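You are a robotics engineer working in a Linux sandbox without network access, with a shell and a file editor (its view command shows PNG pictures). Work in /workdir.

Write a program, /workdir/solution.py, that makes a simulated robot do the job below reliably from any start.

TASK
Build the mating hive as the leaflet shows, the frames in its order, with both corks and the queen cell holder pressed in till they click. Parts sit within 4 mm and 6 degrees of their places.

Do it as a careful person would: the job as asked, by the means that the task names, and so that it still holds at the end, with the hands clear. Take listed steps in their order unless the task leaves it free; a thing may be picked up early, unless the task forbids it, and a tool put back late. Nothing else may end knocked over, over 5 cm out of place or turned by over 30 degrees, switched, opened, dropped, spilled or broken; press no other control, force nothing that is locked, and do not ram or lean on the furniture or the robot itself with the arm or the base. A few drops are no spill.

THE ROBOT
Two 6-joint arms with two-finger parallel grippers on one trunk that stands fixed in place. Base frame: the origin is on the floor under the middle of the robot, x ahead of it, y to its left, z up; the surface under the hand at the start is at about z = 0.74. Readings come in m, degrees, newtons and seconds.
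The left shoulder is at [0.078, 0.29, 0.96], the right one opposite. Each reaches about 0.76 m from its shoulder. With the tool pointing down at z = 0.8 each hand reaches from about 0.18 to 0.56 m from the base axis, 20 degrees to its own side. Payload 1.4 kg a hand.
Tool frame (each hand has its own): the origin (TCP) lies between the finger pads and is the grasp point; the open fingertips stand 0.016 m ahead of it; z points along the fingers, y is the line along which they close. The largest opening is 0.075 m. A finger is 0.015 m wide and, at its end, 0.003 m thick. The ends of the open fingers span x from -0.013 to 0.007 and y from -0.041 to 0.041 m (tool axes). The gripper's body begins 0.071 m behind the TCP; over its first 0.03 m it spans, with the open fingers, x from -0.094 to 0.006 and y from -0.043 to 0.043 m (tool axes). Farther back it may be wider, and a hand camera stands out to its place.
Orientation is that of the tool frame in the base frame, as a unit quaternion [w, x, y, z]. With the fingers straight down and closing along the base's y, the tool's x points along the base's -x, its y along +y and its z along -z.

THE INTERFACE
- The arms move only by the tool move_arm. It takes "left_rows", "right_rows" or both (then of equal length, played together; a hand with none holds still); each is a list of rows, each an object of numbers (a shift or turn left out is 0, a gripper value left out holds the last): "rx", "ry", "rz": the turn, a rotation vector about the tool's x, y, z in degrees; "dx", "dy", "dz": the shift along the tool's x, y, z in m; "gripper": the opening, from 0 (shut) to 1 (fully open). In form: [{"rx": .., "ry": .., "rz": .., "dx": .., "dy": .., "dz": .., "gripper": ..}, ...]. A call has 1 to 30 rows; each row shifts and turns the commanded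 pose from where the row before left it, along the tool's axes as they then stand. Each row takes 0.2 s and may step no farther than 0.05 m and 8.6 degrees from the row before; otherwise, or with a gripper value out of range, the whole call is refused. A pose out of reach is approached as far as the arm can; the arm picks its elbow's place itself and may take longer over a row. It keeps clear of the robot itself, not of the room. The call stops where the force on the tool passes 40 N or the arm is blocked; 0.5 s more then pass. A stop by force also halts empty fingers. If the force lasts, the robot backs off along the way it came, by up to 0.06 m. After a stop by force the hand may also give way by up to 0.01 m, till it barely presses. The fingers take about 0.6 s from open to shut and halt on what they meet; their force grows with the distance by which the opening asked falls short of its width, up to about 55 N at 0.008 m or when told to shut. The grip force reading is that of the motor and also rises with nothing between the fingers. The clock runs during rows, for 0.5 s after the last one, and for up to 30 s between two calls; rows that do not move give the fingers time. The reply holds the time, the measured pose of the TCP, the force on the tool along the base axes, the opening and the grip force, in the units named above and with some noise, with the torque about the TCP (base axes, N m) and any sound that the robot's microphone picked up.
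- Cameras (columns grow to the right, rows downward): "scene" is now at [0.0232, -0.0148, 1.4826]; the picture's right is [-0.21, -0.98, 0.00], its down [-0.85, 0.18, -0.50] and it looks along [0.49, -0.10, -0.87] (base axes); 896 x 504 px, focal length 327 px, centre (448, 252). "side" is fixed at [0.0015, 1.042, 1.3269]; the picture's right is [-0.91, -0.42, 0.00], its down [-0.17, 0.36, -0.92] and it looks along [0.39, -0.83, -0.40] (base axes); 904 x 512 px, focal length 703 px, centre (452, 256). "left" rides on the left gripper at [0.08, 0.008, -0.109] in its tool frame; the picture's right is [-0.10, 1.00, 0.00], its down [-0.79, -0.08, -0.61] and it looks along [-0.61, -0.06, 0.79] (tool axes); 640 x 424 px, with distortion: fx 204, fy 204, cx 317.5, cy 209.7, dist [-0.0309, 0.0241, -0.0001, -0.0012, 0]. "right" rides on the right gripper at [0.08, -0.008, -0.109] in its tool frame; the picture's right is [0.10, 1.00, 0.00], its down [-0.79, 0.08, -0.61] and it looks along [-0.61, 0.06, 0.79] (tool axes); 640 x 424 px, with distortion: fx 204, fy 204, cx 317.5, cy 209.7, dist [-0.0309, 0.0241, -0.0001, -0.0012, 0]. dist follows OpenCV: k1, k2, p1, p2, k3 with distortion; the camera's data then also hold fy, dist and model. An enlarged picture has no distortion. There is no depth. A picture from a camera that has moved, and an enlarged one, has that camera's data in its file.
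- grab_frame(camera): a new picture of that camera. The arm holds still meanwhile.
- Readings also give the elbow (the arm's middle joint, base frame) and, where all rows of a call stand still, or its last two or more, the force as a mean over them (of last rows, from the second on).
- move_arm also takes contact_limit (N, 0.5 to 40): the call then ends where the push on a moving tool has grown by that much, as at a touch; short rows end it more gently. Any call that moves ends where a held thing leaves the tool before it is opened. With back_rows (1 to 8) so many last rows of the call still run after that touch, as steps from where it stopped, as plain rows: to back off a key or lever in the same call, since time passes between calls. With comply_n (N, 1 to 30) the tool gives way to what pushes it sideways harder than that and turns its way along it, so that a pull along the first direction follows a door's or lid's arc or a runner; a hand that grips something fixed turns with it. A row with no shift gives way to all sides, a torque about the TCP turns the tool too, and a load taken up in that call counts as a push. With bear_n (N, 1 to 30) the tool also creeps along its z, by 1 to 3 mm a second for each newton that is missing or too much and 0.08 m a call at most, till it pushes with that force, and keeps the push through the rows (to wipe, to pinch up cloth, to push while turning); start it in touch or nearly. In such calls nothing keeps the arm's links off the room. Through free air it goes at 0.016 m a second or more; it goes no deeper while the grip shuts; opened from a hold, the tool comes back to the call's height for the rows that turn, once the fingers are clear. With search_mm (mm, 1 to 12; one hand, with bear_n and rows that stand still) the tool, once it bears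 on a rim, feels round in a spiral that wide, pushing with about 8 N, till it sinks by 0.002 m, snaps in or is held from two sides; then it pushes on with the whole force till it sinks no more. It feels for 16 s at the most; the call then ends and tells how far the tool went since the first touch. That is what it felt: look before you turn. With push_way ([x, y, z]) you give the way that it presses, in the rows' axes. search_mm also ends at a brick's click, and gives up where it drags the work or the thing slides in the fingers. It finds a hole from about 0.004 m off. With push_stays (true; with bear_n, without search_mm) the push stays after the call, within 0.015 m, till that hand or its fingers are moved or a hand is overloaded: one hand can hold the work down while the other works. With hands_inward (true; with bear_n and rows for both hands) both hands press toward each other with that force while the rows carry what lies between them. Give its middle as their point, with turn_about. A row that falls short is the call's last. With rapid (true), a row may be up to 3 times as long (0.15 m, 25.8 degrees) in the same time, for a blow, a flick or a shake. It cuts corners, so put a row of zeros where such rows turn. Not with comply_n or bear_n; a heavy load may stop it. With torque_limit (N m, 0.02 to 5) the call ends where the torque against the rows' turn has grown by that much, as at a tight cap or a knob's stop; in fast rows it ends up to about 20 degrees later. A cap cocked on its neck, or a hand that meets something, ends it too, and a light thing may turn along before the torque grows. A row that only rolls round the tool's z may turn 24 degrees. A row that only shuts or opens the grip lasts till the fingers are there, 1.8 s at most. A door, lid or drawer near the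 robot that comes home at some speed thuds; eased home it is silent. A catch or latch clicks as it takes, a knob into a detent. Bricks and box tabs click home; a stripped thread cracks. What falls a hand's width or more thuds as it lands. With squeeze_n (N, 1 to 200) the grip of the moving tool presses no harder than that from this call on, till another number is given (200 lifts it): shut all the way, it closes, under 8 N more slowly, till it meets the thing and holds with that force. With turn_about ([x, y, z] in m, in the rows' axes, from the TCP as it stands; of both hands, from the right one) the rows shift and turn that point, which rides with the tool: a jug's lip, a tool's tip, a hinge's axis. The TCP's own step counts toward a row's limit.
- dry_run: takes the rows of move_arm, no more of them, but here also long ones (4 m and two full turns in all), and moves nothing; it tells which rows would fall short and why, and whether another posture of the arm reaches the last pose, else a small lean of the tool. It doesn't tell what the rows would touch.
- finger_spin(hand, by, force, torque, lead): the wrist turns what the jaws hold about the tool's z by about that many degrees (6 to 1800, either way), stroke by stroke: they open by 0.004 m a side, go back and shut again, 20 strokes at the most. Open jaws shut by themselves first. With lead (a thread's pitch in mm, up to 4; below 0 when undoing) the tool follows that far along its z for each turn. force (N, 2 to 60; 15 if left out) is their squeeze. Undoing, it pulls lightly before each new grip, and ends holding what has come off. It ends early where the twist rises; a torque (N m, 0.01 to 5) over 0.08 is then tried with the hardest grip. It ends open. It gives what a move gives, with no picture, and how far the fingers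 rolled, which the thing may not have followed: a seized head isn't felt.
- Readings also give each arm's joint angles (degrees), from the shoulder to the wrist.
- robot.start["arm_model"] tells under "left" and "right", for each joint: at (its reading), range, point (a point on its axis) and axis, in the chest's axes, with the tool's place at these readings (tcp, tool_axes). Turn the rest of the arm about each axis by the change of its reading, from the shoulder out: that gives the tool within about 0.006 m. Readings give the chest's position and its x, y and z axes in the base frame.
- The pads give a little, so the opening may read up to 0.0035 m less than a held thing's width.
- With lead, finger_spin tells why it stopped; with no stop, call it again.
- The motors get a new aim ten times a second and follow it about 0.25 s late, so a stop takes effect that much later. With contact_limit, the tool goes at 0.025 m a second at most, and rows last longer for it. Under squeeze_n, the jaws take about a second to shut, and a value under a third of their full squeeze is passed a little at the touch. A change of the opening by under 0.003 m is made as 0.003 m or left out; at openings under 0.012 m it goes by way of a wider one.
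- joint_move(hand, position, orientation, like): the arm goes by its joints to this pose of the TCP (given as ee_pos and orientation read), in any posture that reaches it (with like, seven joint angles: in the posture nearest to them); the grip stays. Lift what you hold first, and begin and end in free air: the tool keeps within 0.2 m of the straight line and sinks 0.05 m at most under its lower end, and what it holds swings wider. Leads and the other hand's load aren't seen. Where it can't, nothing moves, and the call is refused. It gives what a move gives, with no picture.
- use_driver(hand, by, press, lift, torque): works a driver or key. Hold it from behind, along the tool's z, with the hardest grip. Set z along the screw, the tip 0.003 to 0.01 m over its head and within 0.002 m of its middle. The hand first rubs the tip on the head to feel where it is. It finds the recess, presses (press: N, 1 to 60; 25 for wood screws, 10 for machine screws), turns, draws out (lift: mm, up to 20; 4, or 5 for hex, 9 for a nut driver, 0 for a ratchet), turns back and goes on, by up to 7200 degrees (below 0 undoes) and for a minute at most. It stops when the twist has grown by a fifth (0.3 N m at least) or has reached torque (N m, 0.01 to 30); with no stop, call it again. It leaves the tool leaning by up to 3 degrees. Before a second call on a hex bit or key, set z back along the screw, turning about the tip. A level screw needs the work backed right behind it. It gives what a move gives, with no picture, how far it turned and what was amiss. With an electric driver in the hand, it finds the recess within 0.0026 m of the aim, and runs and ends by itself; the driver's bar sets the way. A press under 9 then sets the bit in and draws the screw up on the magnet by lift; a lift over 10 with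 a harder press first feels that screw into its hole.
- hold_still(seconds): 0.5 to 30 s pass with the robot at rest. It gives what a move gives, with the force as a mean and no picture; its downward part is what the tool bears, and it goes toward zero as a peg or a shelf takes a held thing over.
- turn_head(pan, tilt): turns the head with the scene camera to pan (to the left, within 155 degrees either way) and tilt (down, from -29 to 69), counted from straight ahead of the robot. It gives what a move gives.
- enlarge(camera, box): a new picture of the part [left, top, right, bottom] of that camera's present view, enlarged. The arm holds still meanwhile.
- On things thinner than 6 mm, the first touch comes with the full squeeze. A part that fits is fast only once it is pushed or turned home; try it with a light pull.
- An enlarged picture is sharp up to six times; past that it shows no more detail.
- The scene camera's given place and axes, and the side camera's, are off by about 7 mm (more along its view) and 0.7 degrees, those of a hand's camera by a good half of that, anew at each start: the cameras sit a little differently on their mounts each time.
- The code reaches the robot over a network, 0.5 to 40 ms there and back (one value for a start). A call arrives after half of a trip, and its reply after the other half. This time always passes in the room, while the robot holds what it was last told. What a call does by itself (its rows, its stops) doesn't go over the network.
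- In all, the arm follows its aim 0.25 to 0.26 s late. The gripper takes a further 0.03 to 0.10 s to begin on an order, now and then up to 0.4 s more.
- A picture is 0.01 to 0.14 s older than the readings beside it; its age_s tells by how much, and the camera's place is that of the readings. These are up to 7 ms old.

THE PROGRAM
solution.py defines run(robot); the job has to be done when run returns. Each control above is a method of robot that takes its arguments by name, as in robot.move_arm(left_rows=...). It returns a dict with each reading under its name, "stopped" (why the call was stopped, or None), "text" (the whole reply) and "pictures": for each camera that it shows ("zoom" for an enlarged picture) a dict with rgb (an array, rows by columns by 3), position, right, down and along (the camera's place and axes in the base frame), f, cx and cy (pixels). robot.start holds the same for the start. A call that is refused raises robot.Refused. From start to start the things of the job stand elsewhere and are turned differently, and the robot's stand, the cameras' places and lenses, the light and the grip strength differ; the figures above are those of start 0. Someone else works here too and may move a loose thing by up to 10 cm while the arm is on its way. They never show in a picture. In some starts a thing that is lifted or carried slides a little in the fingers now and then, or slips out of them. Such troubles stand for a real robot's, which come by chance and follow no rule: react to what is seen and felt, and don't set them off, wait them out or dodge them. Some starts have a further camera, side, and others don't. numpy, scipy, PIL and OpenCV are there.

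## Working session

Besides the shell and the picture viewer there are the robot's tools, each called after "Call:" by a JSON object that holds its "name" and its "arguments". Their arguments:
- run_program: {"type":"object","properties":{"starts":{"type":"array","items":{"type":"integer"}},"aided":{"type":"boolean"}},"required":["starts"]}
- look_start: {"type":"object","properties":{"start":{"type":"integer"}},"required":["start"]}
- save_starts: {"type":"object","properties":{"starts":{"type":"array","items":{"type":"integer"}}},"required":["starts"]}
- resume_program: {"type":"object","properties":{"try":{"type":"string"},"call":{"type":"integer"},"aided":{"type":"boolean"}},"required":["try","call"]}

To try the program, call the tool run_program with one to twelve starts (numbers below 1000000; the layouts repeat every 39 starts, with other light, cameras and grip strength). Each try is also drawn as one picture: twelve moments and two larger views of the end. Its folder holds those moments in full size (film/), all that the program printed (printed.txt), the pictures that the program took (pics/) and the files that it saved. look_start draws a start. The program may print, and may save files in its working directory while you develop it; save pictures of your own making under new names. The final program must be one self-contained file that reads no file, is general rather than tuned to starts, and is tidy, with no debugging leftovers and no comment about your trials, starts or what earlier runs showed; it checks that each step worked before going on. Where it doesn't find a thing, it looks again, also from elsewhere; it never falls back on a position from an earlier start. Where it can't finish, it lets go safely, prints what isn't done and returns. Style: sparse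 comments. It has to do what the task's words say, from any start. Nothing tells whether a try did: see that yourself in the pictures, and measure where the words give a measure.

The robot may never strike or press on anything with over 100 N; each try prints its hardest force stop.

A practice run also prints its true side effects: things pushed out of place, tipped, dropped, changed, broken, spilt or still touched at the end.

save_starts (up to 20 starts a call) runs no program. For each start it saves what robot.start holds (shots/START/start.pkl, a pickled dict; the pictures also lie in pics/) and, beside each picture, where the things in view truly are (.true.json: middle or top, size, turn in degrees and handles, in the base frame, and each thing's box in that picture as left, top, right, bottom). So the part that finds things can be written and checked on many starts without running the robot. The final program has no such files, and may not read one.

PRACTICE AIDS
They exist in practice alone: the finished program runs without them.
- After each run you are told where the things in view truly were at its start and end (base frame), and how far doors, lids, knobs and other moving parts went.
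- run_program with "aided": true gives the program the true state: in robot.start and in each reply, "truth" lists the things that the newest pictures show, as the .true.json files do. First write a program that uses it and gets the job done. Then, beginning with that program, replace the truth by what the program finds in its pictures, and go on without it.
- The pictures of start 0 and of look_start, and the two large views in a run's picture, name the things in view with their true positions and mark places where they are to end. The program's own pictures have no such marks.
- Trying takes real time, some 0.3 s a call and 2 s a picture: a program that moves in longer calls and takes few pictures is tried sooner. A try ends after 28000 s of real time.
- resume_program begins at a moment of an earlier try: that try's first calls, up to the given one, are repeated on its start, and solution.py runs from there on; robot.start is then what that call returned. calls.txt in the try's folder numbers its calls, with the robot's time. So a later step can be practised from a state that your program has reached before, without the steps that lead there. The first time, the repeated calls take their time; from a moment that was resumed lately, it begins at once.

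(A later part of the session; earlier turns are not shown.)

```bash
cd /workdir && cat src/c_shapes.py src/d_see.py
```

```text
BOTH = (1, -1)


def span(s, a, b):
    return s * a, s * b


def hive_shape():
    solids = [block(280, 144, (0, 24), 'oak'), block((140, 168), 100, (8, 24), 'yellow')]
    for sx, sy in itertools.product(BOTH, BOTH):
        for xs, ys in (((115, 136), (48, 68)), ((110, 115), (62.6, 68)), ((110, 115), (42, 51.4)),
                       ((115, 119.4), (42, 48)), ((130.6, 136), (42, 48))):
            solids.append(block(span(sx, *xs), span(sy, *ys), (24, 128), 'oak'))
    return Shape(solids)


def board(xs, high, paint):
    """An upright board with a tapered foot."""
    (a, b), rings = xs, ((1.6, 0), (0, 3), (0, high))
    return Solid([(x, y, z) for d, z in rings for x in (a + d, b - d) for y in (d - 5, 5 - d)], paint)


def side_shape():
    solids = [board((-114, 114), 80, 'white')]
    for k in range(-4, 5):
        a, b = max(28 * k - 8.2, -114), min(28 * k + 8.2, 114)
        solids.append(slab([(a, 80), (b, 80), (b, 89.6), (b - 1.7, 92), (a + 1.7, 92), (a, 89.6)], 10, 'white'))
    return Shape(solids)


def end_shape(paint, half, low, high):
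    solids = [block(95, 10, zs, paint) for zs in ((0, low), (high, 92)) if zs[1] > 0]
    for s in BOTH:
        solids += [block(span(s, half, 47.5), 10, (low, high), paint), block(span(s, 18.8, 24), (-9.6, -5), (0, 36), 'steel'),
                   block(span(s, 14, 24), (-12.4, -9.6), (0, 36), 'steel')]
    return Shape(solids)


def slide_shape(paint, holes):
    plate = slab([(s * x, z) for x, z in ((16, 0), (18, 2), (18, 62)) for s in BOTH], 3, paint)
    return Shape([plate, block(13.8, (-18.5, -1.5), (46, 62), paint)], [bore(*hole, 3) for hole in holes])


def frame_shape(paint, body):
    return Shape([block(span(s, 51, 62), 10, (68, 80), paint) for s in BOTH] + body)


def comb_frame(paint, comb, thick):
    return frame_shape(paint, [block(102, 15, (68, 80), paint), block(88, 14.8, (0, 6), 'pine'), block(76, thick, (6, 68), comb)]
                       + [block(span(s, 38, 44), 14.8, (6, 68), 'pine') for s in BOTH])


def feeder_shape():
    return frame_shape('green', [block(78, 14, (0, 3), 'green')] + [
        b for s in BOTH for b in (block(span(s, 42, 51), 15, (68, 80), 'green'), block(84, span(s, 7, 10), (0, 80), 'green'),
                                  block(span(s, 39, 42), 14, (0, 80), 'green'))])


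def rack_shape():
    solids = [block(128, 296, (0, 6.5), 'pine')]
    for s in BOTH:
        solids += [block(span(s, 52, 62), 296, (67, 80), 'pine')]
        solids += [block(span(s, 52, 62), span(t, 133, 148), (6.5, 67), 'pine') for t in BOTH]
        solids += [block(span(s, 52, 62), (36 * k - 9, 36 * k + 9), (80, 84), 'pine') for k in range(-3, 4)]
    return Shape(solids)


def stand_shape():
    solids = [block(243, (-26.5, 118), (0, 8), 'pine')]
    for s, t in itertools.product(BOTH, BOTH):
        solids += [block((62 * s + 31 * u, 62 * s + 45 * u), span(t, 5.8, 11.8), (8, 30), 'oak') for u in BOTH]
        solids += [block(span(s, 63, 77), (y + 5.8 * t, y + 11.8 * t), (8, 30), 'oak') for y in (50, 98)]
    return Shape(solids)


def tray_shape():
    solids = [block(235, 44, (0, 8), 'pine'), block((-117.5, -67.5), 44, (8, 28), 'pine')]
    solids += [block((x - 16, x + 16), span(s, 1.8, 9), (8, 32), 'pine') for x in (40.5, 94.5) for s in BOTH]
    return Shape(solids, [peg(-92.5, 0, ((14.2, 27), (14.2, 28.05)), 'hole')])


def crown_shape():
    solids = [block(218, 124, (0, 6), 'pine')]
    for s in BOTH:
        solids += [block(span(s, 109, 130), 82, (0, 6), 'pine'), peg(42 * s, 0, ((13.6, 6), (13.6, 22)), 'knob'),
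                   peg(42 * s, 0, ((18, 22), (18, 27)), 'knob')]
    return Shape(solids, [peg(x, 0, ((d, 1), (d, 6.05)), 'hole') for x, d in ((-84, 16), (0, 13.7), (84, 16))])


def roof_shape():
    return Shape([beam([(0, 53), (0, 48), (83 * s, 23), (83 * s, 18)], (-149, 149), 'slate') for s in BOTH]
                 + [block(297, 20, (48, 72), 'ridge'),
                    beam([(-78, 0), (78, 0), (78, 19), (0, 48), (-78, 19)], (-144, 144), 'ridge')])


def cork_shape():
    return Shape([peg(0, 0, ((14, 0), (14, 5.8)), 'cork'), peg(0, 0, ((24, 5.8), (24, 20.8)), 'cork')])


def holder_shape():
    return Shape([peg(0, 0, ((21.6, 0), (21.6, 15.4)), 'orange'), peg(0, 0, ((12, -5.6), (12, 0)), 'orange'),
                  peg(0, 0, ((9.7, -5.6), (8, -18.6), (3, -23)), 'cell')])


def leaflet_shape():
    return Shape([beam([(0, 4), (1, 3), (146, 267), (145, 268)], (-210, 210), 'paper')])


SHAPES = {
    'hive': hive_shape(), 'rack': rack_shape(), 'stand': stand_shape(), 'tray': tray_shape(), 'leaflet': leaflet_shape(),
    'side wall': side_shape(), 'entrance wall': end_shape('yellow', 13, 0, 8), 'vent wall': end_shape('green', 11, 14, 40),
    'entrance slide': slide_shape('scarlet', [(-6, 5, 7), (6, 5, 7)]), 'feeder': feeder_shape(),
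    'vent slide': slide_shape('blue', itertools.product((-7, 0, 7), (18.5, 26.5, 34.5), [3])),
    'honey frame': comb_frame('yellow', 'wax', 18), 'dark frame': comb_frame('red', 'comb', 18),
    'wax frame': comb_frame('white', 'wax', 3),
    'dummy': frame_shape('blue', [block(102, 15, (68, 80), 'blue'), block(88, 8.6, (0, 68), 'blue')]),
    'crown board': crown_shape(), 'cork': cork_shape(), 'holder': holder_shape(), 'roof': roof_shape(),
}


# ---------------------------------------------------------------- pictures

TABLE_Z = 0.74
BANDS = (7, 11, 17)
TONE = np.array([[0.25, 0.25, 0.25], [1.0, -1.0, 0.0], [0.4, 0.4, -0.8]], np.float32)


def tone(rgb):
    """Brightness and two colour axes, on a log scale."""
    return np.log(np.asarray(rgb, np.float32) + 25) @ TONE.T


class View:
    """A picture without distortion and the pose of its camera (x right, y down, z along)."""

    def __init__(self, pic):
        self.f, self.c = float(pic['f']), np.array([pic['cx'], pic['cy']], float) - 0.5
        self.rgb = np.ascontiguousarray(pic['rgb'], np.uint8)
        if pic.get('dist') is not None:
            K = np.array([[self.f, 0, self.c[0]], [0, self.f, self.c[1]], [0, 0, 1]])
            self.rgb = cv2.undistort(self.rgb, K, np.array(pic['dist'], float))
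        self.size = np.array(self.rgb.shape[1::-1])
        self.told = tool_pose(pic['position'], pic['along'], np.array(pic['down'], float))
        self.T, self.close = self.told, bool(self.told[2, 3] < 1.3)
        self.soft = cv2.GaussianBlur(self.rgb.astype(np.float32), (0, 0), 0.8)

    def pixels(self, local):
        return local[..., :2] / np.maximum(local[..., 2:], 1e-3) * self.f + self.c

    def project(self, pts):
        return self.pixels(carry(inv(self.T), pts))

    def rays(self, uv):
        uv = np.asarray(uv, float)
        return np.concatenate([(uv - self.c) / self.f, np.ones(uv.shape[:-1] + (1,))], -1)

    def on_level(self, uv, z):
        d = self.rays(uv) @ self.T[:3, :3].T
        return self.T[:3, 3] + d * ((z - self.T[2, 3]) / d[..., 2:])

    def inside(self, uv, rim=3):
        return np.all((uv >= rim) & (uv <= self.size - 1 - rim), -1)

    def cast(self, uv, things):
        """What the rays through these pixels meet first: depth, index of the thing, index of the paint, expected tone."""
        rays = self.rays(uv)
        depth, who = np.full(len(uv), np.inf), np.full(len(uv), -1)
        paint, up = np.zeros(len(uv), int), np.ones(len(uv))
        for k, thing in enumerate(things):
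            M = inv(self.T) @ thing.T
            shape = thing.shape
            local = carry(M, shape.corners)
            px = self.pixels(local)
            low, high = np.minimum.reduceat(px, shape.first[:-1]), np.maximum.reduceat(px, shape.first[:-1])
            ahead = np.maximum.reduceat(local[:, 2], shape.first[:-1]) > 0.01
            some = np.flatnonzero(np.all((uv >= px.min(0)) & (uv <= px.max(0)), 1))
            if not len(some):
                continue
            u, v = uv[some].T
            eye, dirs = inv(M)[:3, 3], rays[some] @ M[:3, :3]
            for j in np.flatnonzero(ahead & np.all((high >= 0) & (low <= self.size), 1)):
                pick = np.flatnonzero((u >= low[j, 0]) & (u <= high[j, 0]) & (v >= low[j, 1]) & (v <= high[j, 1]))
                if not len(pick):
                    continue
                solid = shape.solids[j]
                slope = dirs[pick] @ solid.planes[:, :3].T
                t = -(solid.planes[:, :3] @ eye + solid.planes[:, 3]) / np.where(slope == 0, 1e-12, slope)
                enter = np.where(slope < 0, t, -np.inf)
                face, near = enter.argmax(1), enter.max(1)
                hit = (near < np.where(slope >= 0, t, np.inf).min(1)) & (near > 0) & (near < depth[some[pick]])
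                i = some[pick[hit]]
                depth[i], who[i], paint[i] = near[hit], k, solid.paint
                up[i] = solid.planes[face[hit], :3] @ thing.T[2, :3]
        up = np.clip(up, -0.3, 1)[:, None]
        return depth, who, paint, TONES[paint, 0] * up + TONES[paint, 1] * (1 - up)


class Edges:
    """The visible edge points of some things in a view, and how well the picture fits them at each offset."""

    def __init__(self, view, things, hiders, reach, most):
        self.view = view
        rows = []
        for k, thing in enumerate(things):
            s, M = thing.shape, inv(view.T) @ thing.T
            sight = inv(M)[:3, 3] - s.pts
            f1, f2 = np.sum(sight * s.n1, 1) > 0, np.sum(sight * s.n2, 1) > 0
            local = carry(M, s.pts)
            uv = view.pixels(local)
            along = view.pixels(local + 0.1 * MM * s.dirs @ M[:3, :3].T) - uv
            pace = np.linalg.norm(along, axis=1) * 10 + 1e-9
            i = np.flatnonzero(np.where(s.smooth, f1 != f2, f1 | f2) & (local[:, 2] > 0.02) & view.inside(uv, 4)
                               & (s.rank < pace / 2.5))
            rank = s.rank[i] / pace[i]
            i = i[np.argsort(rank)[:most]]
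            rows.append((np.full(len(i), k), i, local[i], uv[i], along[i] * 10 / pace[i, None]))
        who, index, local, uv, along = [np.concatenate(c) for c in zip(*rows)]
        normal = along[:, ::-1] * [-1, 1]
        n = len(uv)
        self.uv = uv
        if not n:
            return
        probes = np.vstack([uv] + [uv + s * d * normal for d in (1.6,) + BANDS * view.close for s in (-1, 1)])
        depth, hit, _, colour = view.cast(probes, list(things) + list(hiders))
        depth, hit, colour = depth.reshape(-1, n), hit.reshape(-1, n), colour.reshape(-1, n, 3)
        step = colour[2] - colour[1]
        size = np.linalg.norm(step, axis=1)
        jump = np.abs(np.minimum(depth[1], 9) - np.minimum(depth[2], 9)) > 0.008
        clear = (depth[0] > local[:, 2] - 0.6 * MM) & np.all((depth[1:3] > local[:, 2] - 0.01) | (hit[1:3] == who), 0)
        same = (hit[3:].reshape(-1, 2, n) == hit[1:3]) & (hit[1:3] >= 0) & (np.abs(colour[3:].reshape(-1, 2, n, 3) - colour[1:3]).max(-1) < 0.01)
        ahead = view.rays(uv) @ view.T[2, :3] < -0.1
        blind = view.close & np.any(hit[1:3] < 0, 0) & ~(ahead & np.all(np.abs(view.on_level(uv, TABLE_Z)[:, :2] - (0.45, -0.2)) < (0.3, 0.6), 1))
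        keep = clear & ((size > 0.06) | jump) & (carry(view.T, local)[:, 2] > TABLE_Z - 0.02)
        self.who, self.index, self.local = who[keep], index[keep], local[keep]
        self.uv, self.normal, self.along = uv[keep], normal[keep], along[keep]
        self.step, self.flat = (step * ~blind[:, None])[keep], np.cumprod(same, 0).sum(0)[:, keep]
        self.trust = np.clip(size / 0.25 + 0.6 * jump * view.close, 0.3, 1)[keep]
        self.reach = int(reach)
        if len(self.uv):
            self.measure()

    def measure(self):
        t = np.arange(-self.reach - 3, self.reach + 4, dtype=np.float32)
        line = (self.uv[:, None] + t[:, None] * self.normal[:, None]).astype(np.float32)
        strip = 0
        for s in (-1.5, 0, 1.5):
            m = line + (s * self.along[:, None]).astype(np.float32)
            strip = strip + cv2.remap(self.view.soft, m[..., 0], m[..., 1], cv2.INTER_LINEAR, borderMode=cv2.BORDER_REPLICATE) / 3
        shade = tone(strip)
        self.slope = np.linalg.norm(strip[:, 4:-2] - strip[:, 2:-4], axis=2)
        step = shade[:, 5:-1] - shade[:, 1:-5]
        size = np.linalg.norm(step, axis=2)
        want = self.step[:, None] + X * np.clip(step[..., :1] - self.step[:, None, :1], -0.25, 0.25) * self.view.close
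        agree = np.sum(step * want, 2) / (size * np.linalg.norm(want, axis=2) + 1e-6)
        want = np.linalg.norm(self.step, axis=1)[:, None]
        agree = np.where(want > 0.06, 0.08 + 0.92 * np.clip(agree + 0.1, 0, 1) ** 2, 0.7)
        peak = self.slope >= ndimage.maximum_filter1d(self.slope, 3, axis=1)
        peak[:, [0, -1]] = False
        half = 0.03 + 0.25 * want
        clutter = np.zeros(self.slope.shape, np.float32)
        for k, band in enumerate(BANDS):
            for s, flat in zip((-1, 1), self.flat):
                kernel = (s * np.arange(-band, band + 1) > 3) & (np.abs(np.arange(-band, band + 1)) < band - 1)
                clutter = np.maximum(clutter, cv2.dilate(self.slope, kernel[None].astype(np.uint8)) * (flat == k + 1)[:, None])
        self.score = peak * agree * size ** 2 / (size ** 2 + half ** 2) * self.slope / (self.slope + 5) / (1 + (clutter / (0.6 * self.slope + 6)) ** 2)

    def pull(self):
        """How far each point moves across its edge (pixels) per metre that it shifts in the room."""
        z = self.local[:, 2:]
        g = np.hstack([self.normal, -np.sum(self.normal * self.local[:, :2], 1, keepdims=True) / z]) * self.view.f / z
        return g @ self.view.T[:3, :3].T

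    def match(self, offset, width):
        """The best edge near the given offsets: its offset and score."""
        t = np.arange(-self.reach, self.reach + 1)
        rows = np.arange(len(offset))
        k = np.clip((self.score / (1 + ((t - offset[:, None]) / width) ** 2)).argmax(1), 1, len(t) - 2)
        a, b, c = [self.slope[rows, k + d] for d in (-1, 0, 1)]
        return t[k] + np.clip((a - c) / np.minimum(2 * (a - 2 * b + c), -1e-6), -0.6, 0.6), self.score[rows, k]


def leeway(mm, degrees, axes=None):
    """The ways (shift, turn) in which a pose may be off, as columns of one standard deviation."""
    R = np.eye(3) if axes is None else axes[:3, :3]
    sigma = np.r_[np.broadcast_to(mm, 3) * MM, np.radians(np.broadcast_to(degrees, 3))]
    return (np.kron(np.eye(2), R) * sigma)[:, sigma > 0]


def motion(twist, pivot):
    R = rot(twist[3:])
    return pose(pivot + twist[:3] - R @ pivot, R)


class Unknown:
    """Things, or cameras, that are off by one common rigid motion about a pivot."""

    def __init__(self, members, pivot, ways):
        self.members, self.pivot, self.ways = list(members), np.array(pivot, float), ways
        self.start = [m.T for m in members]
        self.x, self.doubt = np.zeros(ways.shape[1]), ways @ ways.T

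    def leave(self, member):
        kept = [(m, T) for m, T in zip(self.members, self.start) if m is not member]
        self.members, self.start = [m for m, _ in kept], [T for _, T in kept]

    def set(self, x):
        self.x = x
        M = motion(self.ways @ x, self.pivot)
        for m, T in zip(self.members, self.start):
            m.T = M @ T

    def effect(self, edges, things):
        g, pts = edges.pull(), carry(edges.view.T, edges.local)
        J = np.hstack([g, np.cross(pts - self.pivot - self.ways[:3] @ self.x, g)]) @ self.ways
        if edges.view in self.members:
            return -J
        return J * np.isin(edges.who, [k for k, t in enumerate(things) if t in self.members])[:, None]


def hunt(sets, J, x, rng):
    """A wide search for the unknowns, on the edge scores at hand."""
    reach = max(e.reach for e in sets)
    score = np.vstack([np.pad(e.score * e.trust[:, None], ((0, 0), (reach - e.reach,) * 2)) for e in sets]).astype(np.float32)
    rows = np.arange(len(score))[:, None] * (2 * reach + 1)
    strength, basis = np.linalg.eigh(J.T @ J / len(J))
    strength = np.sqrt(np.maximum(strength, 1e-9))
    tries = rng.standard_normal((len(x), 1500)) * rng.uniform(0.2, 1.4, 1500) - x[:, None]
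    tries[:, 0] = 0
    width = max(1.5, reach / 5)
    while True:
        wide = cv2.GaussianBlur(cv2.dilate(score, np.ones((1, 2 * int(width / 2) + 1))), (0, 1), width / 2)
        wide -= 0.7 * wide.mean(1, keepdims=True)
        wide[:, [0, -1]] = 0
        k = np.clip(J.astype(np.float32) @ tries.astype(np.float32) + (reach + 0.5), 0, 2 * reach).astype(np.int32)
        worth = wide.ravel()[k + rows].sum(0) / (len(J) + 25) - 0.002 * np.sum((tries + x[:, None]) ** 2, 0)
        best = tries[:, np.argsort(-worth)[:24]]
        if width < 1.2:
            return best[:, 0]
        spread = np.minimum(0.45 * width / strength, 0.5)[:, None]
        tries = np.tile(best, 25) + basis @ (spread * rng.standard_normal((len(x), 600)) * rng.uniform(0.2, 1, 600))
        tries[:, :24] = best
        width *= 0.75


def merit_of(shares):
    shares = np.array(list(shares.values())).reshape(-1, 2)
    return shares[:, 0] @ shares[:, 1] / (shares[:, 1].sum() + 8)


def fit(views, things, hiders, unknowns, most=500, wide=True, tries=1):
    """Moves the unknowns till the things' edges lie on the pictures' edges. Returns each thing's share of matched edge."""
    results, start = [], [u.x for u in unknowns]
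    for seed in range(tries):
        for u, x in zip(unknowns, start):
            u.set(x)
        shares = descend(views, things, hiders, unknowns, most, wide and seed != 1, np.random.default_rng(seed))
        results.append((merit_of(shares) - 0.004 * sum(u.x @ u.x for u in unknowns), shares, [(u.x, u.doubt) for u in unknowns]))
        if results[-1][0] > 0.75:
            break
    _, shares, states = max(results, key=lambda r: r[0])
    for u, (x, u.doubt) in zip(unknowns, states):
        u.set(x)
    return shares


def descend(views, things, hiders, unknowns, most, wide, rng):
    cuts = np.cumsum([len(u.x) for u in unknowns])[:-1]
    share = {t: (0.0, 0) for t in things}
    for stage in range(0 if wide else 1, 3 if things else 0):
        sets = [Edges(v, things, hiders, 6, most // 2 if stage == 0 else most) for v in views]
        sets = [e for e in sets if len(e.uv) > 4]
        if not sets:
            break
        Js = [np.hstack([u.effect(e, things) for u in unknowns]) for e in sets]
        J, x = np.vstack(Js), np.concatenate([u.x for u in unknowns])
        dx = np.zeros(len(x))
        if stage == 0:
            for e, Je in zip(sets, Js):
                e.reach = int(np.clip(2.5 * np.percentile(np.linalg.norm(Je, axis=1), 85), 6, 90))
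                e.measure()
            dx = hunt(sets, J, x, rng)
        trust = np.concatenate([e.trust for e in sets])
        for width in (2.5, 1.8, 1.2, 1.0, 1.0):
            found, score = np.hstack([e.match(Je @ dx, 1.5 * width) for e, Je in zip(sets, Js)])
            miss = found - J @ dx
            w = 0.6 * trust * score / (1 + (miss / width) ** 2) ** 2
            H = (J.T * w) @ J + np.eye(len(x))
            dx = dx + np.linalg.solve(H, J.T @ (w * miss) - x - dx)
        spread = np.linalg.inv(H)
        for u, i in zip(unknowns, np.split(np.arange(len(x)), cuts)):
            u.set((x + dx)[i])
            u.doubt = u.ways @ spread[np.ix_(i, i)] @ u.ways.T
        who = np.concatenate([e.who for e in sets])
        good = np.minimum(score / 0.4, 1) * (np.abs(found - J @ dx) < 1.6)
        share = {t: (np.sum((good * trust)[who == k]) / (np.sum(trust[who == k]) + 1e-6), int(np.sum(who == k)))
                 for k, t in enumerate(things)}
    return share


def mosaic(pics):
    """One picture made of enlarged tiles of the same camera."""
    f = pics[0]['f']
    boxes = np.array([np.array([-p['cx'], -p['cy'], p['rgb'].shape[1] - p['cx'], p['rgb'].shape[0] - p['cy']]) * f / p['f'] for p in pics])
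    low, high = np.ceil(boxes[:, :2].min(0)), np.floor(boxes[:, 2:].max(0))
    size = tuple(int(v) for v in high - low)
    rgb = np.zeros(size[::-1] + (3,), np.uint8)
    for p, box in zip(pics, boxes):
        k = f / p['f']
        M = np.column_stack([k * np.eye(2), box[:2] - low + (k - 1) / 2])
        cv2.warpAffine(p['rgb'], M, size, rgb, cv2.INTER_CUBIC, cv2.BORDER_TRANSPARENT)
    return View({**pics[0], 'rgb': rgb, 'cx': -low[0], 'cy': -low[1]})
```

```bash
cd /workdir && cat src/e_find.py src/f_world.py src/g_hand.py
```

```text
# ---------------------------------------------------------------- finding things

REGION = np.array([[0.1, -0.95], [0.95, 0.5]])


def in_region(p):
    return np.all((p[..., :2] > REGION[0]) & (p[..., :2] < REGION[1]), -1)


class Colours:
    """How much more each pixel of a shrunken view looks like each paint than like the table."""

    def __init__(self, view, known):
        self.view = view
        self.step = max(1, int(view.f / 400), int(view.f * 0.0015 / (view.T[2, 3] - TABLE_Z)))
        w, h = view.size // self.step
        self.tone = tone(cv2.resize(view.rgb[:h * self.step, :w * self.step], (w, h), interpolation=cv2.INTER_AREA))
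        self.uv = (np.stack(np.meshgrid(np.arange(w), np.arange(h)), -1) + 0.5) * self.step - 0.5
        self.ground = view.on_level(self.uv, TABLE_Z)
        self.open = (view.rays(self.uv) @ view.T[2, :3] < -0.1) & (view.rgb[::self.step, ::self.step].max(2)[:h, :w] > 0)
        self.open[[0, -1]] = self.open[:, [0, -1]] = False
        self.cover(known)
        near = self.open & in_region(self.ground) & (np.linalg.norm(self.tone[..., 1:] - (0.19, 0.21), axis=2) < 0.12)
        self.tone -= np.median(self.tone[near], 0) if near.sum() > 50 else np.array([3.57, 0.19, 0.21], np.float32)
        self.maps = {}

    def cover(self, things):
        mask = np.ones(self.open.shape, np.uint8)
        for thing in things:
            local = carry(inv(self.view.T) @ thing.T, thing.shape.corners)
            px = (self.view.pixels(local) + 0.5) / self.step - 0.5
            for a, b in zip(thing.shape.first, thing.shape.first[1:]):
                if local[a:b, 2].max() > 0.01:
                    cv2.fillConvexPoly(mask, cv2.convexHull(np.round(px[a:b].clip(-2e4, 2e4)).astype(np.int32)), 0)
        self.open &= mask > 0

    def like(self, paint):
        if paint not in self.maps:
            if PAINTS[paint] == 'any':
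                like = np.max([self.like(PAINTS.index(p)) for p in ('red', 'yellow', 'green', 'blue')], 0)
            else:
                top, flank = TONES[paint].astype(np.float32)
                scale = 1 / np.array([0.22] + [0.05 + 0.14 * np.linalg.norm(top[1:] + flank[1:]) / 2] * 2, np.float32)
                d, way = (self.tone - top) * scale, (flank - top) * scale
                s = np.clip(d @ way / (way @ way + 1e-6), -0.4, 1.2)
                like = 1 / (1 + np.sum((d - s[..., None] * way) ** 2, 2) / 2) ** 2
            if PAINTS[paint] == 'paper':
                like = cv2.morphologyEx(like, cv2.MORPH_CLOSE, np.ones((int(0.055 * self.view.f / self.step),) * 2))
            self.maps[paint] = like
        return self.maps[paint]

    def odds(self, paint):
        like = self.like(paint)
        return np.where(self.open, 1.5 * like / (like + self.like(0) + 0.15) - 0.5, 0)

    def index(self, pts):
        h, w = self.open.shape
        px = ((self.view.project(pts) + 0.5) / self.step).astype(np.int32)
        return px[..., 1].clip(0, h - 1) * w + px[..., 0].clip(0, w - 1)


def turned_about_z(pts, angle):
    c, s = np.cos(angle)[..., None], np.sin(angle)[..., None]
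    return np.stack([c * pts[..., 0] - s * pts[..., 1], s * pts[..., 0] + c * pts[..., 1], pts[..., 2] + 0 * c], -1)


def templates(view, group, rng, turns, count=110):
    """For each turn of a group to the line of sight: points on what is seen of it, their paints, and points just outside."""
    corners = np.vstack([carry(t.T, t.shape.corners) for t in group])
    middle = view.on_level(view.c, TABLE_Z) if view.T[2, 2] < -0.5 else np.r_[view.T[:2, 3] + 0.2 * view.T[:2, 2], TABLE_Z]
    sight = np.arctan2(*(middle - view.T[:3, 3])[1::-1])
    points, paints, areas = [], [], []
    for k in range(turns):
        T = pose(middle, rot(Z * (sight + 2 * np.pi * k / turns)))
        px = view.project(carry(T, corners))
        pace = np.sqrt(np.prod(np.ptp(px, axis=0)) / 700)
        grid = np.stack(np.meshgrid(*[np.arange(a - 2 * pace, b + 2 * pace, pace) for a, b in zip(px.min(0), px.max(0))]), -1)
        uv = grid.reshape(-1, 2) + rng.uniform(-0.3, 0.3, (grid.size // 2, 2)) * pace
        depth, who, paint, _ = view.cast(uv, [Thing('', t.shape, T @ t.T) for t in group])
        seen = (who >= 0).reshape(grid.shape[:2])
        rim = np.flatnonzero(ndimage.binary_dilation(seen, iterations=2) & ~seen)
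        on = np.flatnonzero(seen)
        weight = np.bincount(paint[on])[paint[on]] ** -0.5
        on, rim = rng.choice(on, count, p=weight / weight.sum()), rng.choice(rim, count // 2)
        points.append(carry(inv(T), np.vstack([carry(view.T, view.rays(uv[on]) * depth[on, None]), view.on_level(uv[rim], TABLE_Z)])))
        paints.append(paint[on])
        areas.append(seen.sum() * pace ** 2)
    return np.array(points), np.array(paints), np.array(areas) / max(areas)


def propose(colours, group, rng, allowed, most=4, turns=16):
    """The places on the table (score, pose) where a group of things, given about the origin, fits the colours best."""
    view = colours.view
    points, paints, areas = templates(view, group, rng, turns)
    used, paints = np.unique(paints, return_inverse=True)
    paints = paints.reshape(turns, -1)
    odds = np.array([colours.odds(p).ravel() for p in used], np.float32)
    main = np.bincount(paints.ravel()).argmax()
    count, size = paints.shape[1], np.ptp(points[..., :2])

    def judge(x):
        k = np.round((x[:, 2] - np.arctan2(x[:, 1] - view.T[1, 3], x[:, 0] - view.T[0, 3])) * turns / (2 * np.pi)).astype(int) % turns
        i = colours.index(turned_about_z(points[k], x[:, 2]) + np.c_[x[:, :2], np.full(len(x), TABLE_Z)][:, None])
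        score = odds[paints[k], i[:, :count]].mean(1) - 0.6 * odds[main, i[:, count:]].clip(0).mean(1)
        return np.where(in_region(x) & allowed(x), score * areas[k] ** 0.3, -1)

    def seeds(paint, n):
        weight = odds[paint].clip(0).astype(float) ** 2 * in_region(colours.ground).ravel()
        weight = weight / (cv2.blur(weight.reshape(colours.open.shape), (31, 31)).ravel().clip(0) + 0.1) + 1e-12
        uv = colours.uv.reshape(-1, 2)[rng.choice(len(weight), n, p=weight / weight.sum())]
        k, j = np.array(np.nonzero(paints == paint))[:, rng.integers(np.sum(paints == paint), size=n)]
        p = view.on_level(uv, TABLE_Z + points[k, j, 2:])
        yaw = np.arctan2(p[:, 1] - view.T[1, 3], p[:, 0] - view.T[0, 3]) + (k + rng.uniform(-0.5, 0.5, n)) * 2 * np.pi / turns
        return np.c_[p[:, :2] - turned_about_z(points[k, j][:, None], yaw)[:, 0, :2], yaw]

    x = np.vstack([seeds(paint, int(12000 * n / paints.size)) for paint, n in enumerate(np.bincount(paints.ravel())) if n > 0.15 * paints.size])
    x = x[np.argsort(~allowed(x), kind='stable')[:max(500, np.sum(allowed(x)))]]
    for keep, spread in ((60, 0.1), (40, 0.06), (24, 0.035), (12, 0.02), (8, 0.012), (most, 0)):
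        score, best = judge(x), []
        free = score.copy()
        for _ in range(keep):
            best.append(free.argmax())
            d = x - x[best[-1]]
            free[(np.hypot(d[:, 0], d[:, 1]) < 0.25 * size) & (np.cos(d[:, 2]) > 0.8)] = -9
        x = x[best]
        if spread:
            x = np.vstack([x, np.repeat(x, 40, 0) + rng.standard_normal((40 * keep, 3)) * spread * (size, size, 3)])
    return [(s, pose((a, b, TABLE_Z), rot(Z * c))) for s, (a, b, c) in zip(score[best], x)]


def lying(shape, up):
    """A shape's pose on the ground at the origin with one of its own directions upward."""
    up = unit(up)
    R = tool_pose((0, 0, 0), up, Y if abs(up[1]) < 0.9 else Z).T
    middle = carry(R, shape.centre)
    return pose((-middle[0], -middle[1], -carry(R, shape.corners)[:, 2].min()), R)


def sight_axes(view, p):
    return tool_pose(p, p - view.T[:3, 3], view.T[:3, 1])


def anywhere(x):
    return x[:, 0] < 0.78


def around(p, radius):
    return lambda x: np.linalg.norm(x[:, :2] - p[:2], axis=1) < radius


def find(colours, groups, hiders, allowed=anywhere, lean=0.5, good=0.85):
    """Where one of some groups is in the view, fitted to its edges: (merit, things)."""
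    best = (0.0, None)
    for seed in range(4):
        rng = np.random.default_rng(seed)
        guesses = sorted(((s, k, T) for k, g in enumerate(groups) for s, T in propose(colours, g, rng, allowed)), key=lambda g: -g[0])
        for score, k, T in guesses[:1 + 3 * len(groups)]:
            if score < max(0.05, 0.5 * guesses[0][0]):
                break
            things = [Thing(t.name, t.shape, T @ t.T) for t in groups[k]]
            centre, slack = things[0].centre, max(3.0, 70 * things[0].shape.radius)
            ways = np.hstack([leeway((slack, slack, 4 + lean / 3), 0, sight_axes(colours.view, centre)), leeway(0, (lean, lean, 4))])
            merit = merit_of(fit([colours.view], things, hiders, [Unknown(things, centre, ways)], 150)) + 0.5 * score
            if merit > best[0]:
                best = merit, things
        if best[0] > good:
            break
    return best


# ---------------------------------------------------------------- the job and the things on the table

FRAME_ORDER = ['feeder', 'honey frame', 'dark frame', 'dark frame', 'dark frame', 'honey frame', 'wax frame', 'dummy']
BAR_PAINT = {'feeder': 'green', 'honey frame': 'yellow', 'dark frame': 'red', 'wax frame': 'white', 'dummy': 'blue'}
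ENTRANCE, VENT, CROWN = at(125, 0, 24) @ turn(Z, 90), at(-125, 0, 24) @ turn(Z, -90), at(0, 0, 116)

# The leaflet's steps: each part and its place in the hive, whose x points to the landing board.
STEPS = ([('side wall', at(0, 57, 24)), ('side wall', at(0, -57, 24)), ('vent wall', VENT), ('entrance wall', ENTRANCE),
          ('vent slide', VENT @ at(0, -7.2, 0)), ('entrance slide', ENTRANCE @ at(0, -7.2, 0))]
         + [(name, at(28 * k - 98, 0, 36) @ turn(Z, 90)) for k, name in enumerate(FRAME_ORDER)]
         + [('crown board', CROWN), ('cork', CROWN @ at(-84, 0, 0.2)), ('cork', CROWN @ at(84, 0, 0.2)),
            ('holder', CROWN @ at(0, 0, 6)), ('roof', at(0, 0, 104))])

# How far above its place a part is clear of what guides it (mm), and the turns that leave it the same.
DEPTH = {'side wall': 104, 'vent wall': 104, 'entrance wall': 104, 'vent slide': 36, 'entrance slide': 36, 'crown board': 12,
         'cork': 6, 'holder': 23, 'roof': 24, **dict.fromkeys(BAR_PAINT, 80)}
GATE = {'holder': 6, **dict.fromkeys(BAR_PAINT, 12)}
PARENT = {'vent slide': 'vent wall', 'entrance slide': 'entrance wall', 'cork': 'crown board', 'holder': 'crown board'}
TURNS = {'side wall': 2, 'crown board': 2, 'roof': 2, 'cork': 12, 'holder': 12, **dict.fromkeys(BAR_PAINT, 2)}


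def alike(name, T):
    n = TURNS.get(name, 1)
    return [T @ turn(Z, 360 * k / n) for k in range(n)]


def way_in(name):
    return [Z * (DEPTH[name] + 8) * s * MM for s in ((0.5, 1) if DEPTH[name] > 30 else (1,))]


def way_out(thing):
    lift = 84 if thing.base and thing.base.name == 'rack' else 30
    return way_in(thing.name) if thing.base and thing.base.name == 'hive' else [Z * lift * MM]


RACK_SLOTS = [at(0, 36 * k - 126, 12) for k in range(8)]
STAND_SLOTS = [('side wall', at(0, 50, 8)), ('side wall', at(0, 98, 8)), ('entrance wall', at(62, 0, 8)), ('vent wall', at(-62, 0, 8))]
ANY_FRAME = frame_shape('any', [block(102, 15, (68, 80), 'any'), block(88, 14, (0, 68), 'comb')])
PLATFORM = Thing('platform', Shape([block((-150, 172), 950, (810, 832), 'black')]), np.eye(4))
WALL = Shape([block((0, 1000), (-300, 0), (1690, 1700), 'black')])

FLAT = [Y, -Y]
SLIDE_RESTS = [(0, 1, .4), (0, 1, -.1), -Y, X, -X, (.8, .6, .2), (-.8, .6, .2)]
RESTS = {'entrance slide': SLIDE_RESTS, 'vent slide': SLIDE_RESTS, 'holder': [(1, 0, .2), -Z], 'cork': [Z, -Z, X]}


def rests(name, fallen=False):
    """The ways in which a thing may lie on the table."""
    ups = RESTS.get(name, [Z])
    if fallen and name not in RESTS and name not in ('crown board', 'roof', 'tray'):
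        ups = [Z] + FLAT
    if name == 'cork' and not fallen:
        ups = [Z]
    return [[Thing(name, SHAPES[name], lying(SHAPES[name], up))] for up in ups]


def filled(name, content):
    return [[Thing(name, SHAPES[name], np.eye(4))] + [Thing(n, SHAPES.get(n, ANY_FRAME), T) for n, T in content]]


def upright(T, z=None):
    return pose((T[0, 3], T[1, 3], T[2, 3] if z is None else z), turn(Z, yaw_of(T)))


class World:
    """What is known of the things on the table."""

    def __init__(self):
        self.things = []
        self.level, self.table = np.eye(4), np.zeros((0, 2))

    def __getitem__(self, name):
        return next((t for t in self.things if t.name == name), None)

    def known(self, but=()):
        return [t for t in self.things if t.T is not None and t not in but]

    def room(self, but=()):
        edge = min([-0.7] + [carry(t.T, t.shape.corners)[:, 1].min() for t in self.known()]) - 0.02
        return Room(self.known(but) + [PLATFORM] + [Thing('wall', WALL, pose(Y * edge))])

    def top(self):
        """The sides of the part of the table that things have been seen to stand on."""
        self.table = np.vstack([self.table] + [carry(t.T, t.shape.corners)[:, :2] for t in self.known() if t.centre[2] < 0.82 and t.sure])
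        hull = ConvexHull(self.table)
        self.table = self.table[hull.vertices]
        return hull.equations

    def family(self, thing):
        base = thing.base or thing
        return [base] + [t for t in self.known() if t.base is base]

    def add(self, things):
        for t in things[1:]:
            t.base = things[0]
        self.things += things

    def survey(self, view):
        """Finds the big things in a picture of the whole table and levels the camera by them."""
        colours = Colours(view, [PLATFORM])
        facing = lambda x: np.sin(x[:, 2]) < -0.85
        for groups, allowed, least in ((rests('roof'), anywhere, 0.6), (rests('crown board'), anywhere, 0.6), (rests('hive'), anywhere, 0.6),
                                       (filled('stand', STAND_SLOTS), anywhere, 0.65), (rests('leaflet'), facing, 0.3),
                                       (filled('rack', [('', T) for T in RACK_SLOTS]), anywhere, 0.5)):
            if self[groups[0][0].name] is None:
                merit, things = find(colours, groups, self.known() + [PLATFORM], allowed, good=max(least + 0.25, 0.75))
                if merit > least:
                    self.add(self.read_rack(colours, things[0]) if things[0].name == 'rack' else things)
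            colours.cover(self.known())
        bases = [t for t in self.known() if t.base is None]
        for base in bases:
            eye = view.T[:3, 3]
            foot = eye + (base.T[:3, 3] - eye) * (TABLE_Z - eye[2]) / (base.T[2, 3] - eye[2])
            self.move(base, pose(foot, upright(base.T)))
        for wide, slack in ((True, 3), (False, 3), (False, 2)):
            unknowns = [Unknown([view], view.T[:3, 3], leeway((0, 0, 7), (0.5, 0.5, 0)))]
            unknowns += [Unknown(self.family(b), b.centre, leeway((slack, slack, 0), (0, 0, 0.5))) for b in bases]
            fit([view], [t for t in self.known() if t.name != 'leaflet'], [PLATFORM], unknowns, 120, wide)
        self.level = inv(view.told) @ view.T
        for thing in self.known():
            if thing.base is not None:
                fit([view], [thing], self.known([thing]), [Unknown([thing], thing.centre, leeway((2, 1.5, 0), (0, 0, 1), thing.T))], 200)

    def review(self, view):
        """Checks the known things against a new picture of the whole table, and finds again what has moved."""
        def fits(kin, ways):
            before = [t.T for t in kin]
            shares = fit([view], kin, self.known(kin) + [PLATFORM], [Unknown(kin, kin[0].centre, ways)], 200, tries=2)
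            good = merit_of(shares) > 0.55 or sum(n for _, n in shares.values()) < 20 and kin[0].sure
            if not good or gap(before[0], kin[0].T)[0] < 3 * MM:
                for t, T in zip(kin, before):
                    t.T = T
            return good

        for base in [t for t in self.known() if t.base is None and t.name != 'leaflet']:
            kin = self.family(base)
            if not fits(kin, leeway((4, 4, 0), (0, 0, 2))):
                if base.name in DEPTH:
                    self.things.remove(base)
                else:
                    self.trace(view, base, [PLATFORM])
        for part in [t for t in self.known() if t.base is not None and not t.sure]:
            part.sure = fits([part], leeway((2, 1, 1), (1, 1, 1), part.T))
            if not part.sure:
                self.things.remove(part)
        self.search(view, fallen=True)

    def trace(self, view, base, hiders):
        """Looks for a thing, with all that it holds, near where it was."""
        kin = self.family(base)
        origin, hiders = inv(upright(base.T, TABLE_Z)), self.known(kin) + hiders
        merit, found = find(Colours(view, hiders), [[Thing(t.name, t.shape, origin @ t.T) for t in kin]], hiders, around(base.centre, 0.15))
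        if merit > 0.6:
            self.move(base, found[0].T)
        return merit > 0.6

    def move(self, base, T):
        M = T @ inv(base.T)
        for t in self.family(base):
            t.T = M @ t.T

    @staticmethod
    def read_rack(colours, rack):
        things = [rack]
        for slot in RACK_SLOTS:
            T = rack.T @ slot
            bar = colours.index(carry(T, [(x * MM, 0, 0.08) for x in range(-56, 57, 2)]))
            like = {name: np.percentile(colours.like(PAINTS.index(paint)).ravel()[bar], 85) for name, paint in BAR_PAINT.items()}
            name = max(like, key=like.get)
            if like[name] > 0.3:
                things.append(Thing(name, SHAPES[name], T))
        return things

    def missing(self):
        names = [name for name, _ in STEPS] + ['tray']
        for t in self.known():
            if t.name in names:
                names.remove(t.name)
        return sorted(names, key=lambda n: ('slide' not in n, n != 'tray', n == 'cork'))

    def search(self, view, hiders=(), fallen=False):
        """Looks in a picture for the loose parts that aren't known yet."""
        hiders = [PLATFORM] + list(hiders)
        colours = Colours(view, self.known() + hiders)
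        for name in self.missing():
            lean = 10 if 'slide' in name else 4 if name == 'holder' or fallen else 0.5
            merit, things = find(colours, rests(name, fallen), self.known() + hiders, lean=lean)
            if merit > 0.45:
                things[0].sure = merit > 0.72
                self.add(things)
                colours.cover(things)


# ---------------------------------------------------------------- the gripper and the room that it moves in

def blade(rings, s):
    """A finger, from rings of (z, x of its back, thickness)."""
    return Shape([Solid([(x, s * (y + 0.25), z) for z, back, thick in pair for x in (back, 6) for y in (0, thick)], 'black')
                  for pair in zip(rings, rings[1:])])


FINGER_FACE = {s: blade(((15.6, -5.7, 2.45), (0, -19.6, 5.3), (-11.5, -26.1, 7.4), (-30, -38.7, 15.2), (-50, -60, 23.5)), s) for s in BOTH}
FINGER = {s: blade(((16, -6, 2.6), (-11.5, -33, 7.6), (-28, -51, 15), (-48, -93, 24), (-71, -95, 28)), s) for s in BOTH}
PALM = Shape([block((-95, 7), 90, (-101, -68), 'black'), peg(-44, 0, ((60, -166), (60, -101)), 'black')])
LENS = Shape([block((-15, 60), 24, (-136, -118), 'black'), block((60, 96), 44, (-142, -104), 'black')])


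def gripper(T, width, fingers=FINGER):
    return [Thing('finger', fingers[s], T @ pose(Y * s * width / 2)) for s in BOTH] + [Thing('palm', PALM, T)]


def dots(shape, least, growth):
    """Points on a shape's surface, the farther from the origin the sparser, and their spacing."""
    rng = np.random.default_rng(0)
    pts = [shape.corners, shape.pts]
    for s in shape.hard:
        inner = np.sum(s.corners[rng.integers(len(s.corners), size=(3000, 3))] * rng.dirichlet(np.ones(3), 3000)[..., None], 1)
        pts.append(inner[s.depth(inner) > -1e-4])
    pts = np.vstack(pts)
    pace = least * MM + growth * np.linalg.norm(pts, axis=1)
    free, keep = np.ones(len(pts), bool), []
    while free.any():
        keep.append(free.argmax())
        free &= np.linalg.norm(pts - pts[keep[-1]], axis=1) > pace[keep[-1]]
    return pts[keep], pace[keep]


class Hull:
    """Points on the gripper, which follow its opening."""

    def __init__(self, least, growth):
        finger, rest = dots(FINGER[1], least, growth), dots(Shape(PALM.hard + LENS.hard), least, growth)
        self.pts = np.vstack([finger[0], finger[0] * (1, -1, 1), rest[0]])
        self.size = np.concatenate([finger[1], finger[1], rest[1]])
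        self.side = np.repeat([0.5, -0.5, 0], [len(finger[0]), len(finger[0]), len(rest[0])])

    def at(self, T, width):
        T = np.asarray(T)
        local = self.pts + (np.broadcast_to(width, len(T))[:, None] * self.side)[..., None] * Y
        return local @ T[:, :3, :3].transpose(0, 2, 1) + T[:, None, :3, 3]


FINE, COARSE = Hull(4, 0.14), Hull(7, 0.26)


def placed(Ts, pts):
    return pts @ Ts[:, :3, :3].transpose(0, 2, 1) + Ts[:, None, :3, 3]


def limbs(p):
    """Middles of balls of 5 cm radius round the arm's links, from the foot to the wrist."""
    steps = [(1, 2, s) for s in np.linspace(0, 1, 6)] + [(2, 3, s) for s in np.linspace(0.2, 1, 5)] + [(3, 4, 0.9)]
    return np.stack([p[:, 0] - 0.05 * Z] + [p[:, a] * (1 - s) + p[:, b] * s for a, b, s in steps], 1)


def balls(chain, q, width, load=np.zeros((0, 3))):
    """The whole arm and its load as balls: middles (n by k by 3) and radii."""
    T, points = chain.forward(q)
    return np.hstack([limbs(points), COARSE.at(T, width), placed(T, load)]), np.r_[np.full(13, 0.05), 0.45 * COARSE.size, np.full(len(load), 0.004)]


def apart(a, ra, b, rb):
    """The least gap between two sets of balls, for each of n cases."""
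    a, b = a.astype(np.float32), b.astype(np.float32)
    square = np.sum(a * a, -1)[..., None] + np.sum(b * b, -1)[..., None, :] - 2 * a @ np.swapaxes(b, -1, -2)
    return (np.sqrt(np.maximum(square, 0)) - np.add.outer(ra, rb).astype(np.float32)).min((-1, -2))


MAST = np.array([(-0.01, 0, z) for z in np.arange(0.85, 1.5, 0.05)]), np.full(13, 0.05)


class Room:
    """The height of what stands on the table, also grown by some margins, in a grid of millimetres."""

    LOW, CELLS = np.array([0.1, -0.95]), np.array([850, 1550])
    MARGINS = (1, 4, 10, 22, 46)
    GRADES = ((0, 1), (1, 2), (2, 2), (3, 3))

    def __init__(self, things):
        height = np.full(self.CELLS, 0, np.uint16)
        for thing in things:
            for solid in thing.shape.hard:
                corners = carry(thing.T, solid.corners)
                (a, b), (c, d) = self.cell(corners.min(0)), self.cell(corners.max(0)) + 1
                n = solid.planes[:, :3] @ thing.T[:3, :3].T
                x, y = (np.arange(a, c) * MM + self.LOW[0])[:, None], np.arange(b, d) * MM + self.LOW[1]
                top, bottom = np.full((c - a, d - b), corners[:, 2].max()), np.full((c - a, d - b), -1.0)
                for (nx, ny, nz), e in zip(n, solid.planes[:, 3] - n @ thing.T[:3, 3]):
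                    z = -(nx * x + ny * y + e) / (nz if abs(nz) > 1e-6 else 1e-6)
                    top, bottom = (np.minimum(top, z), bottom) if nz > -1e-6 else (top, np.maximum(bottom, z))
                height[a:c, b:d] = np.maximum(height[a:c, b:d], np.where(top >= bottom, (top - TABLE_Z).clip(0) * 1e4, 0))
        self.maps = np.array([cv2.dilate(height, np.ones((2 * round(0.85 * r) + 1,) * 2)) + 10 * r for r in self.MARGINS])

    def cell(self, p):
        return ((p[..., :2] - self.LOW) / MM + 0.5).astype(np.int32).clip(0, self.CELLS - 1)

    def over(self, pts, margin):
        """Whether all points of each set are clear, by the margin with that index."""
        c = self.cell(pts)
        return np.all((pts[..., 2] - TABLE_Z) * 1e4 > self.maps[margin, c[..., 0], c[..., 1]], -1)

    def bare(self, pts):
        c = self.cell(pts)
        return np.all(self.maps[2, c[..., 0], c[..., 1]] == 10 * self.MARGINS[2], -1)

    def clear(self, chain, q, width, grade, load=None):
        """Whether the arm, and points that it carries, are clear of the things and the robot at joint angles q."""
        T, points = chain.forward(q)
        arm = limbs(points)
        grades = np.array(self.GRADES)[np.broadcast_to(grade, len(T))]
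        good = self.over(FINE.at(T, width), grades[:, (FINE.pts[:, 2] < -0.008).astype(int)]) & self.over(arm[:, 5:], 4)
        if load is not None:
            good &= self.over(placed(T, load), grades[:, :1])
        i = np.flatnonzero(good)
        hull = COARSE.at(T[i], np.broadcast_to(width, len(T))[i])
        if load is not None:
            hull = np.hstack([hull, placed(T[i], load)])
        size = np.full(hull.shape[1], 0.012)
        good[i] = ((apart(hull, size, arm[i, :8], np.full(8, 0.05)) > 0) & (apart(hull, size, *MAST) > 0.01)
                   & (apart(arm[i, 4:], np.full(9, 0.05), *MAST) > 0))
        return good
```

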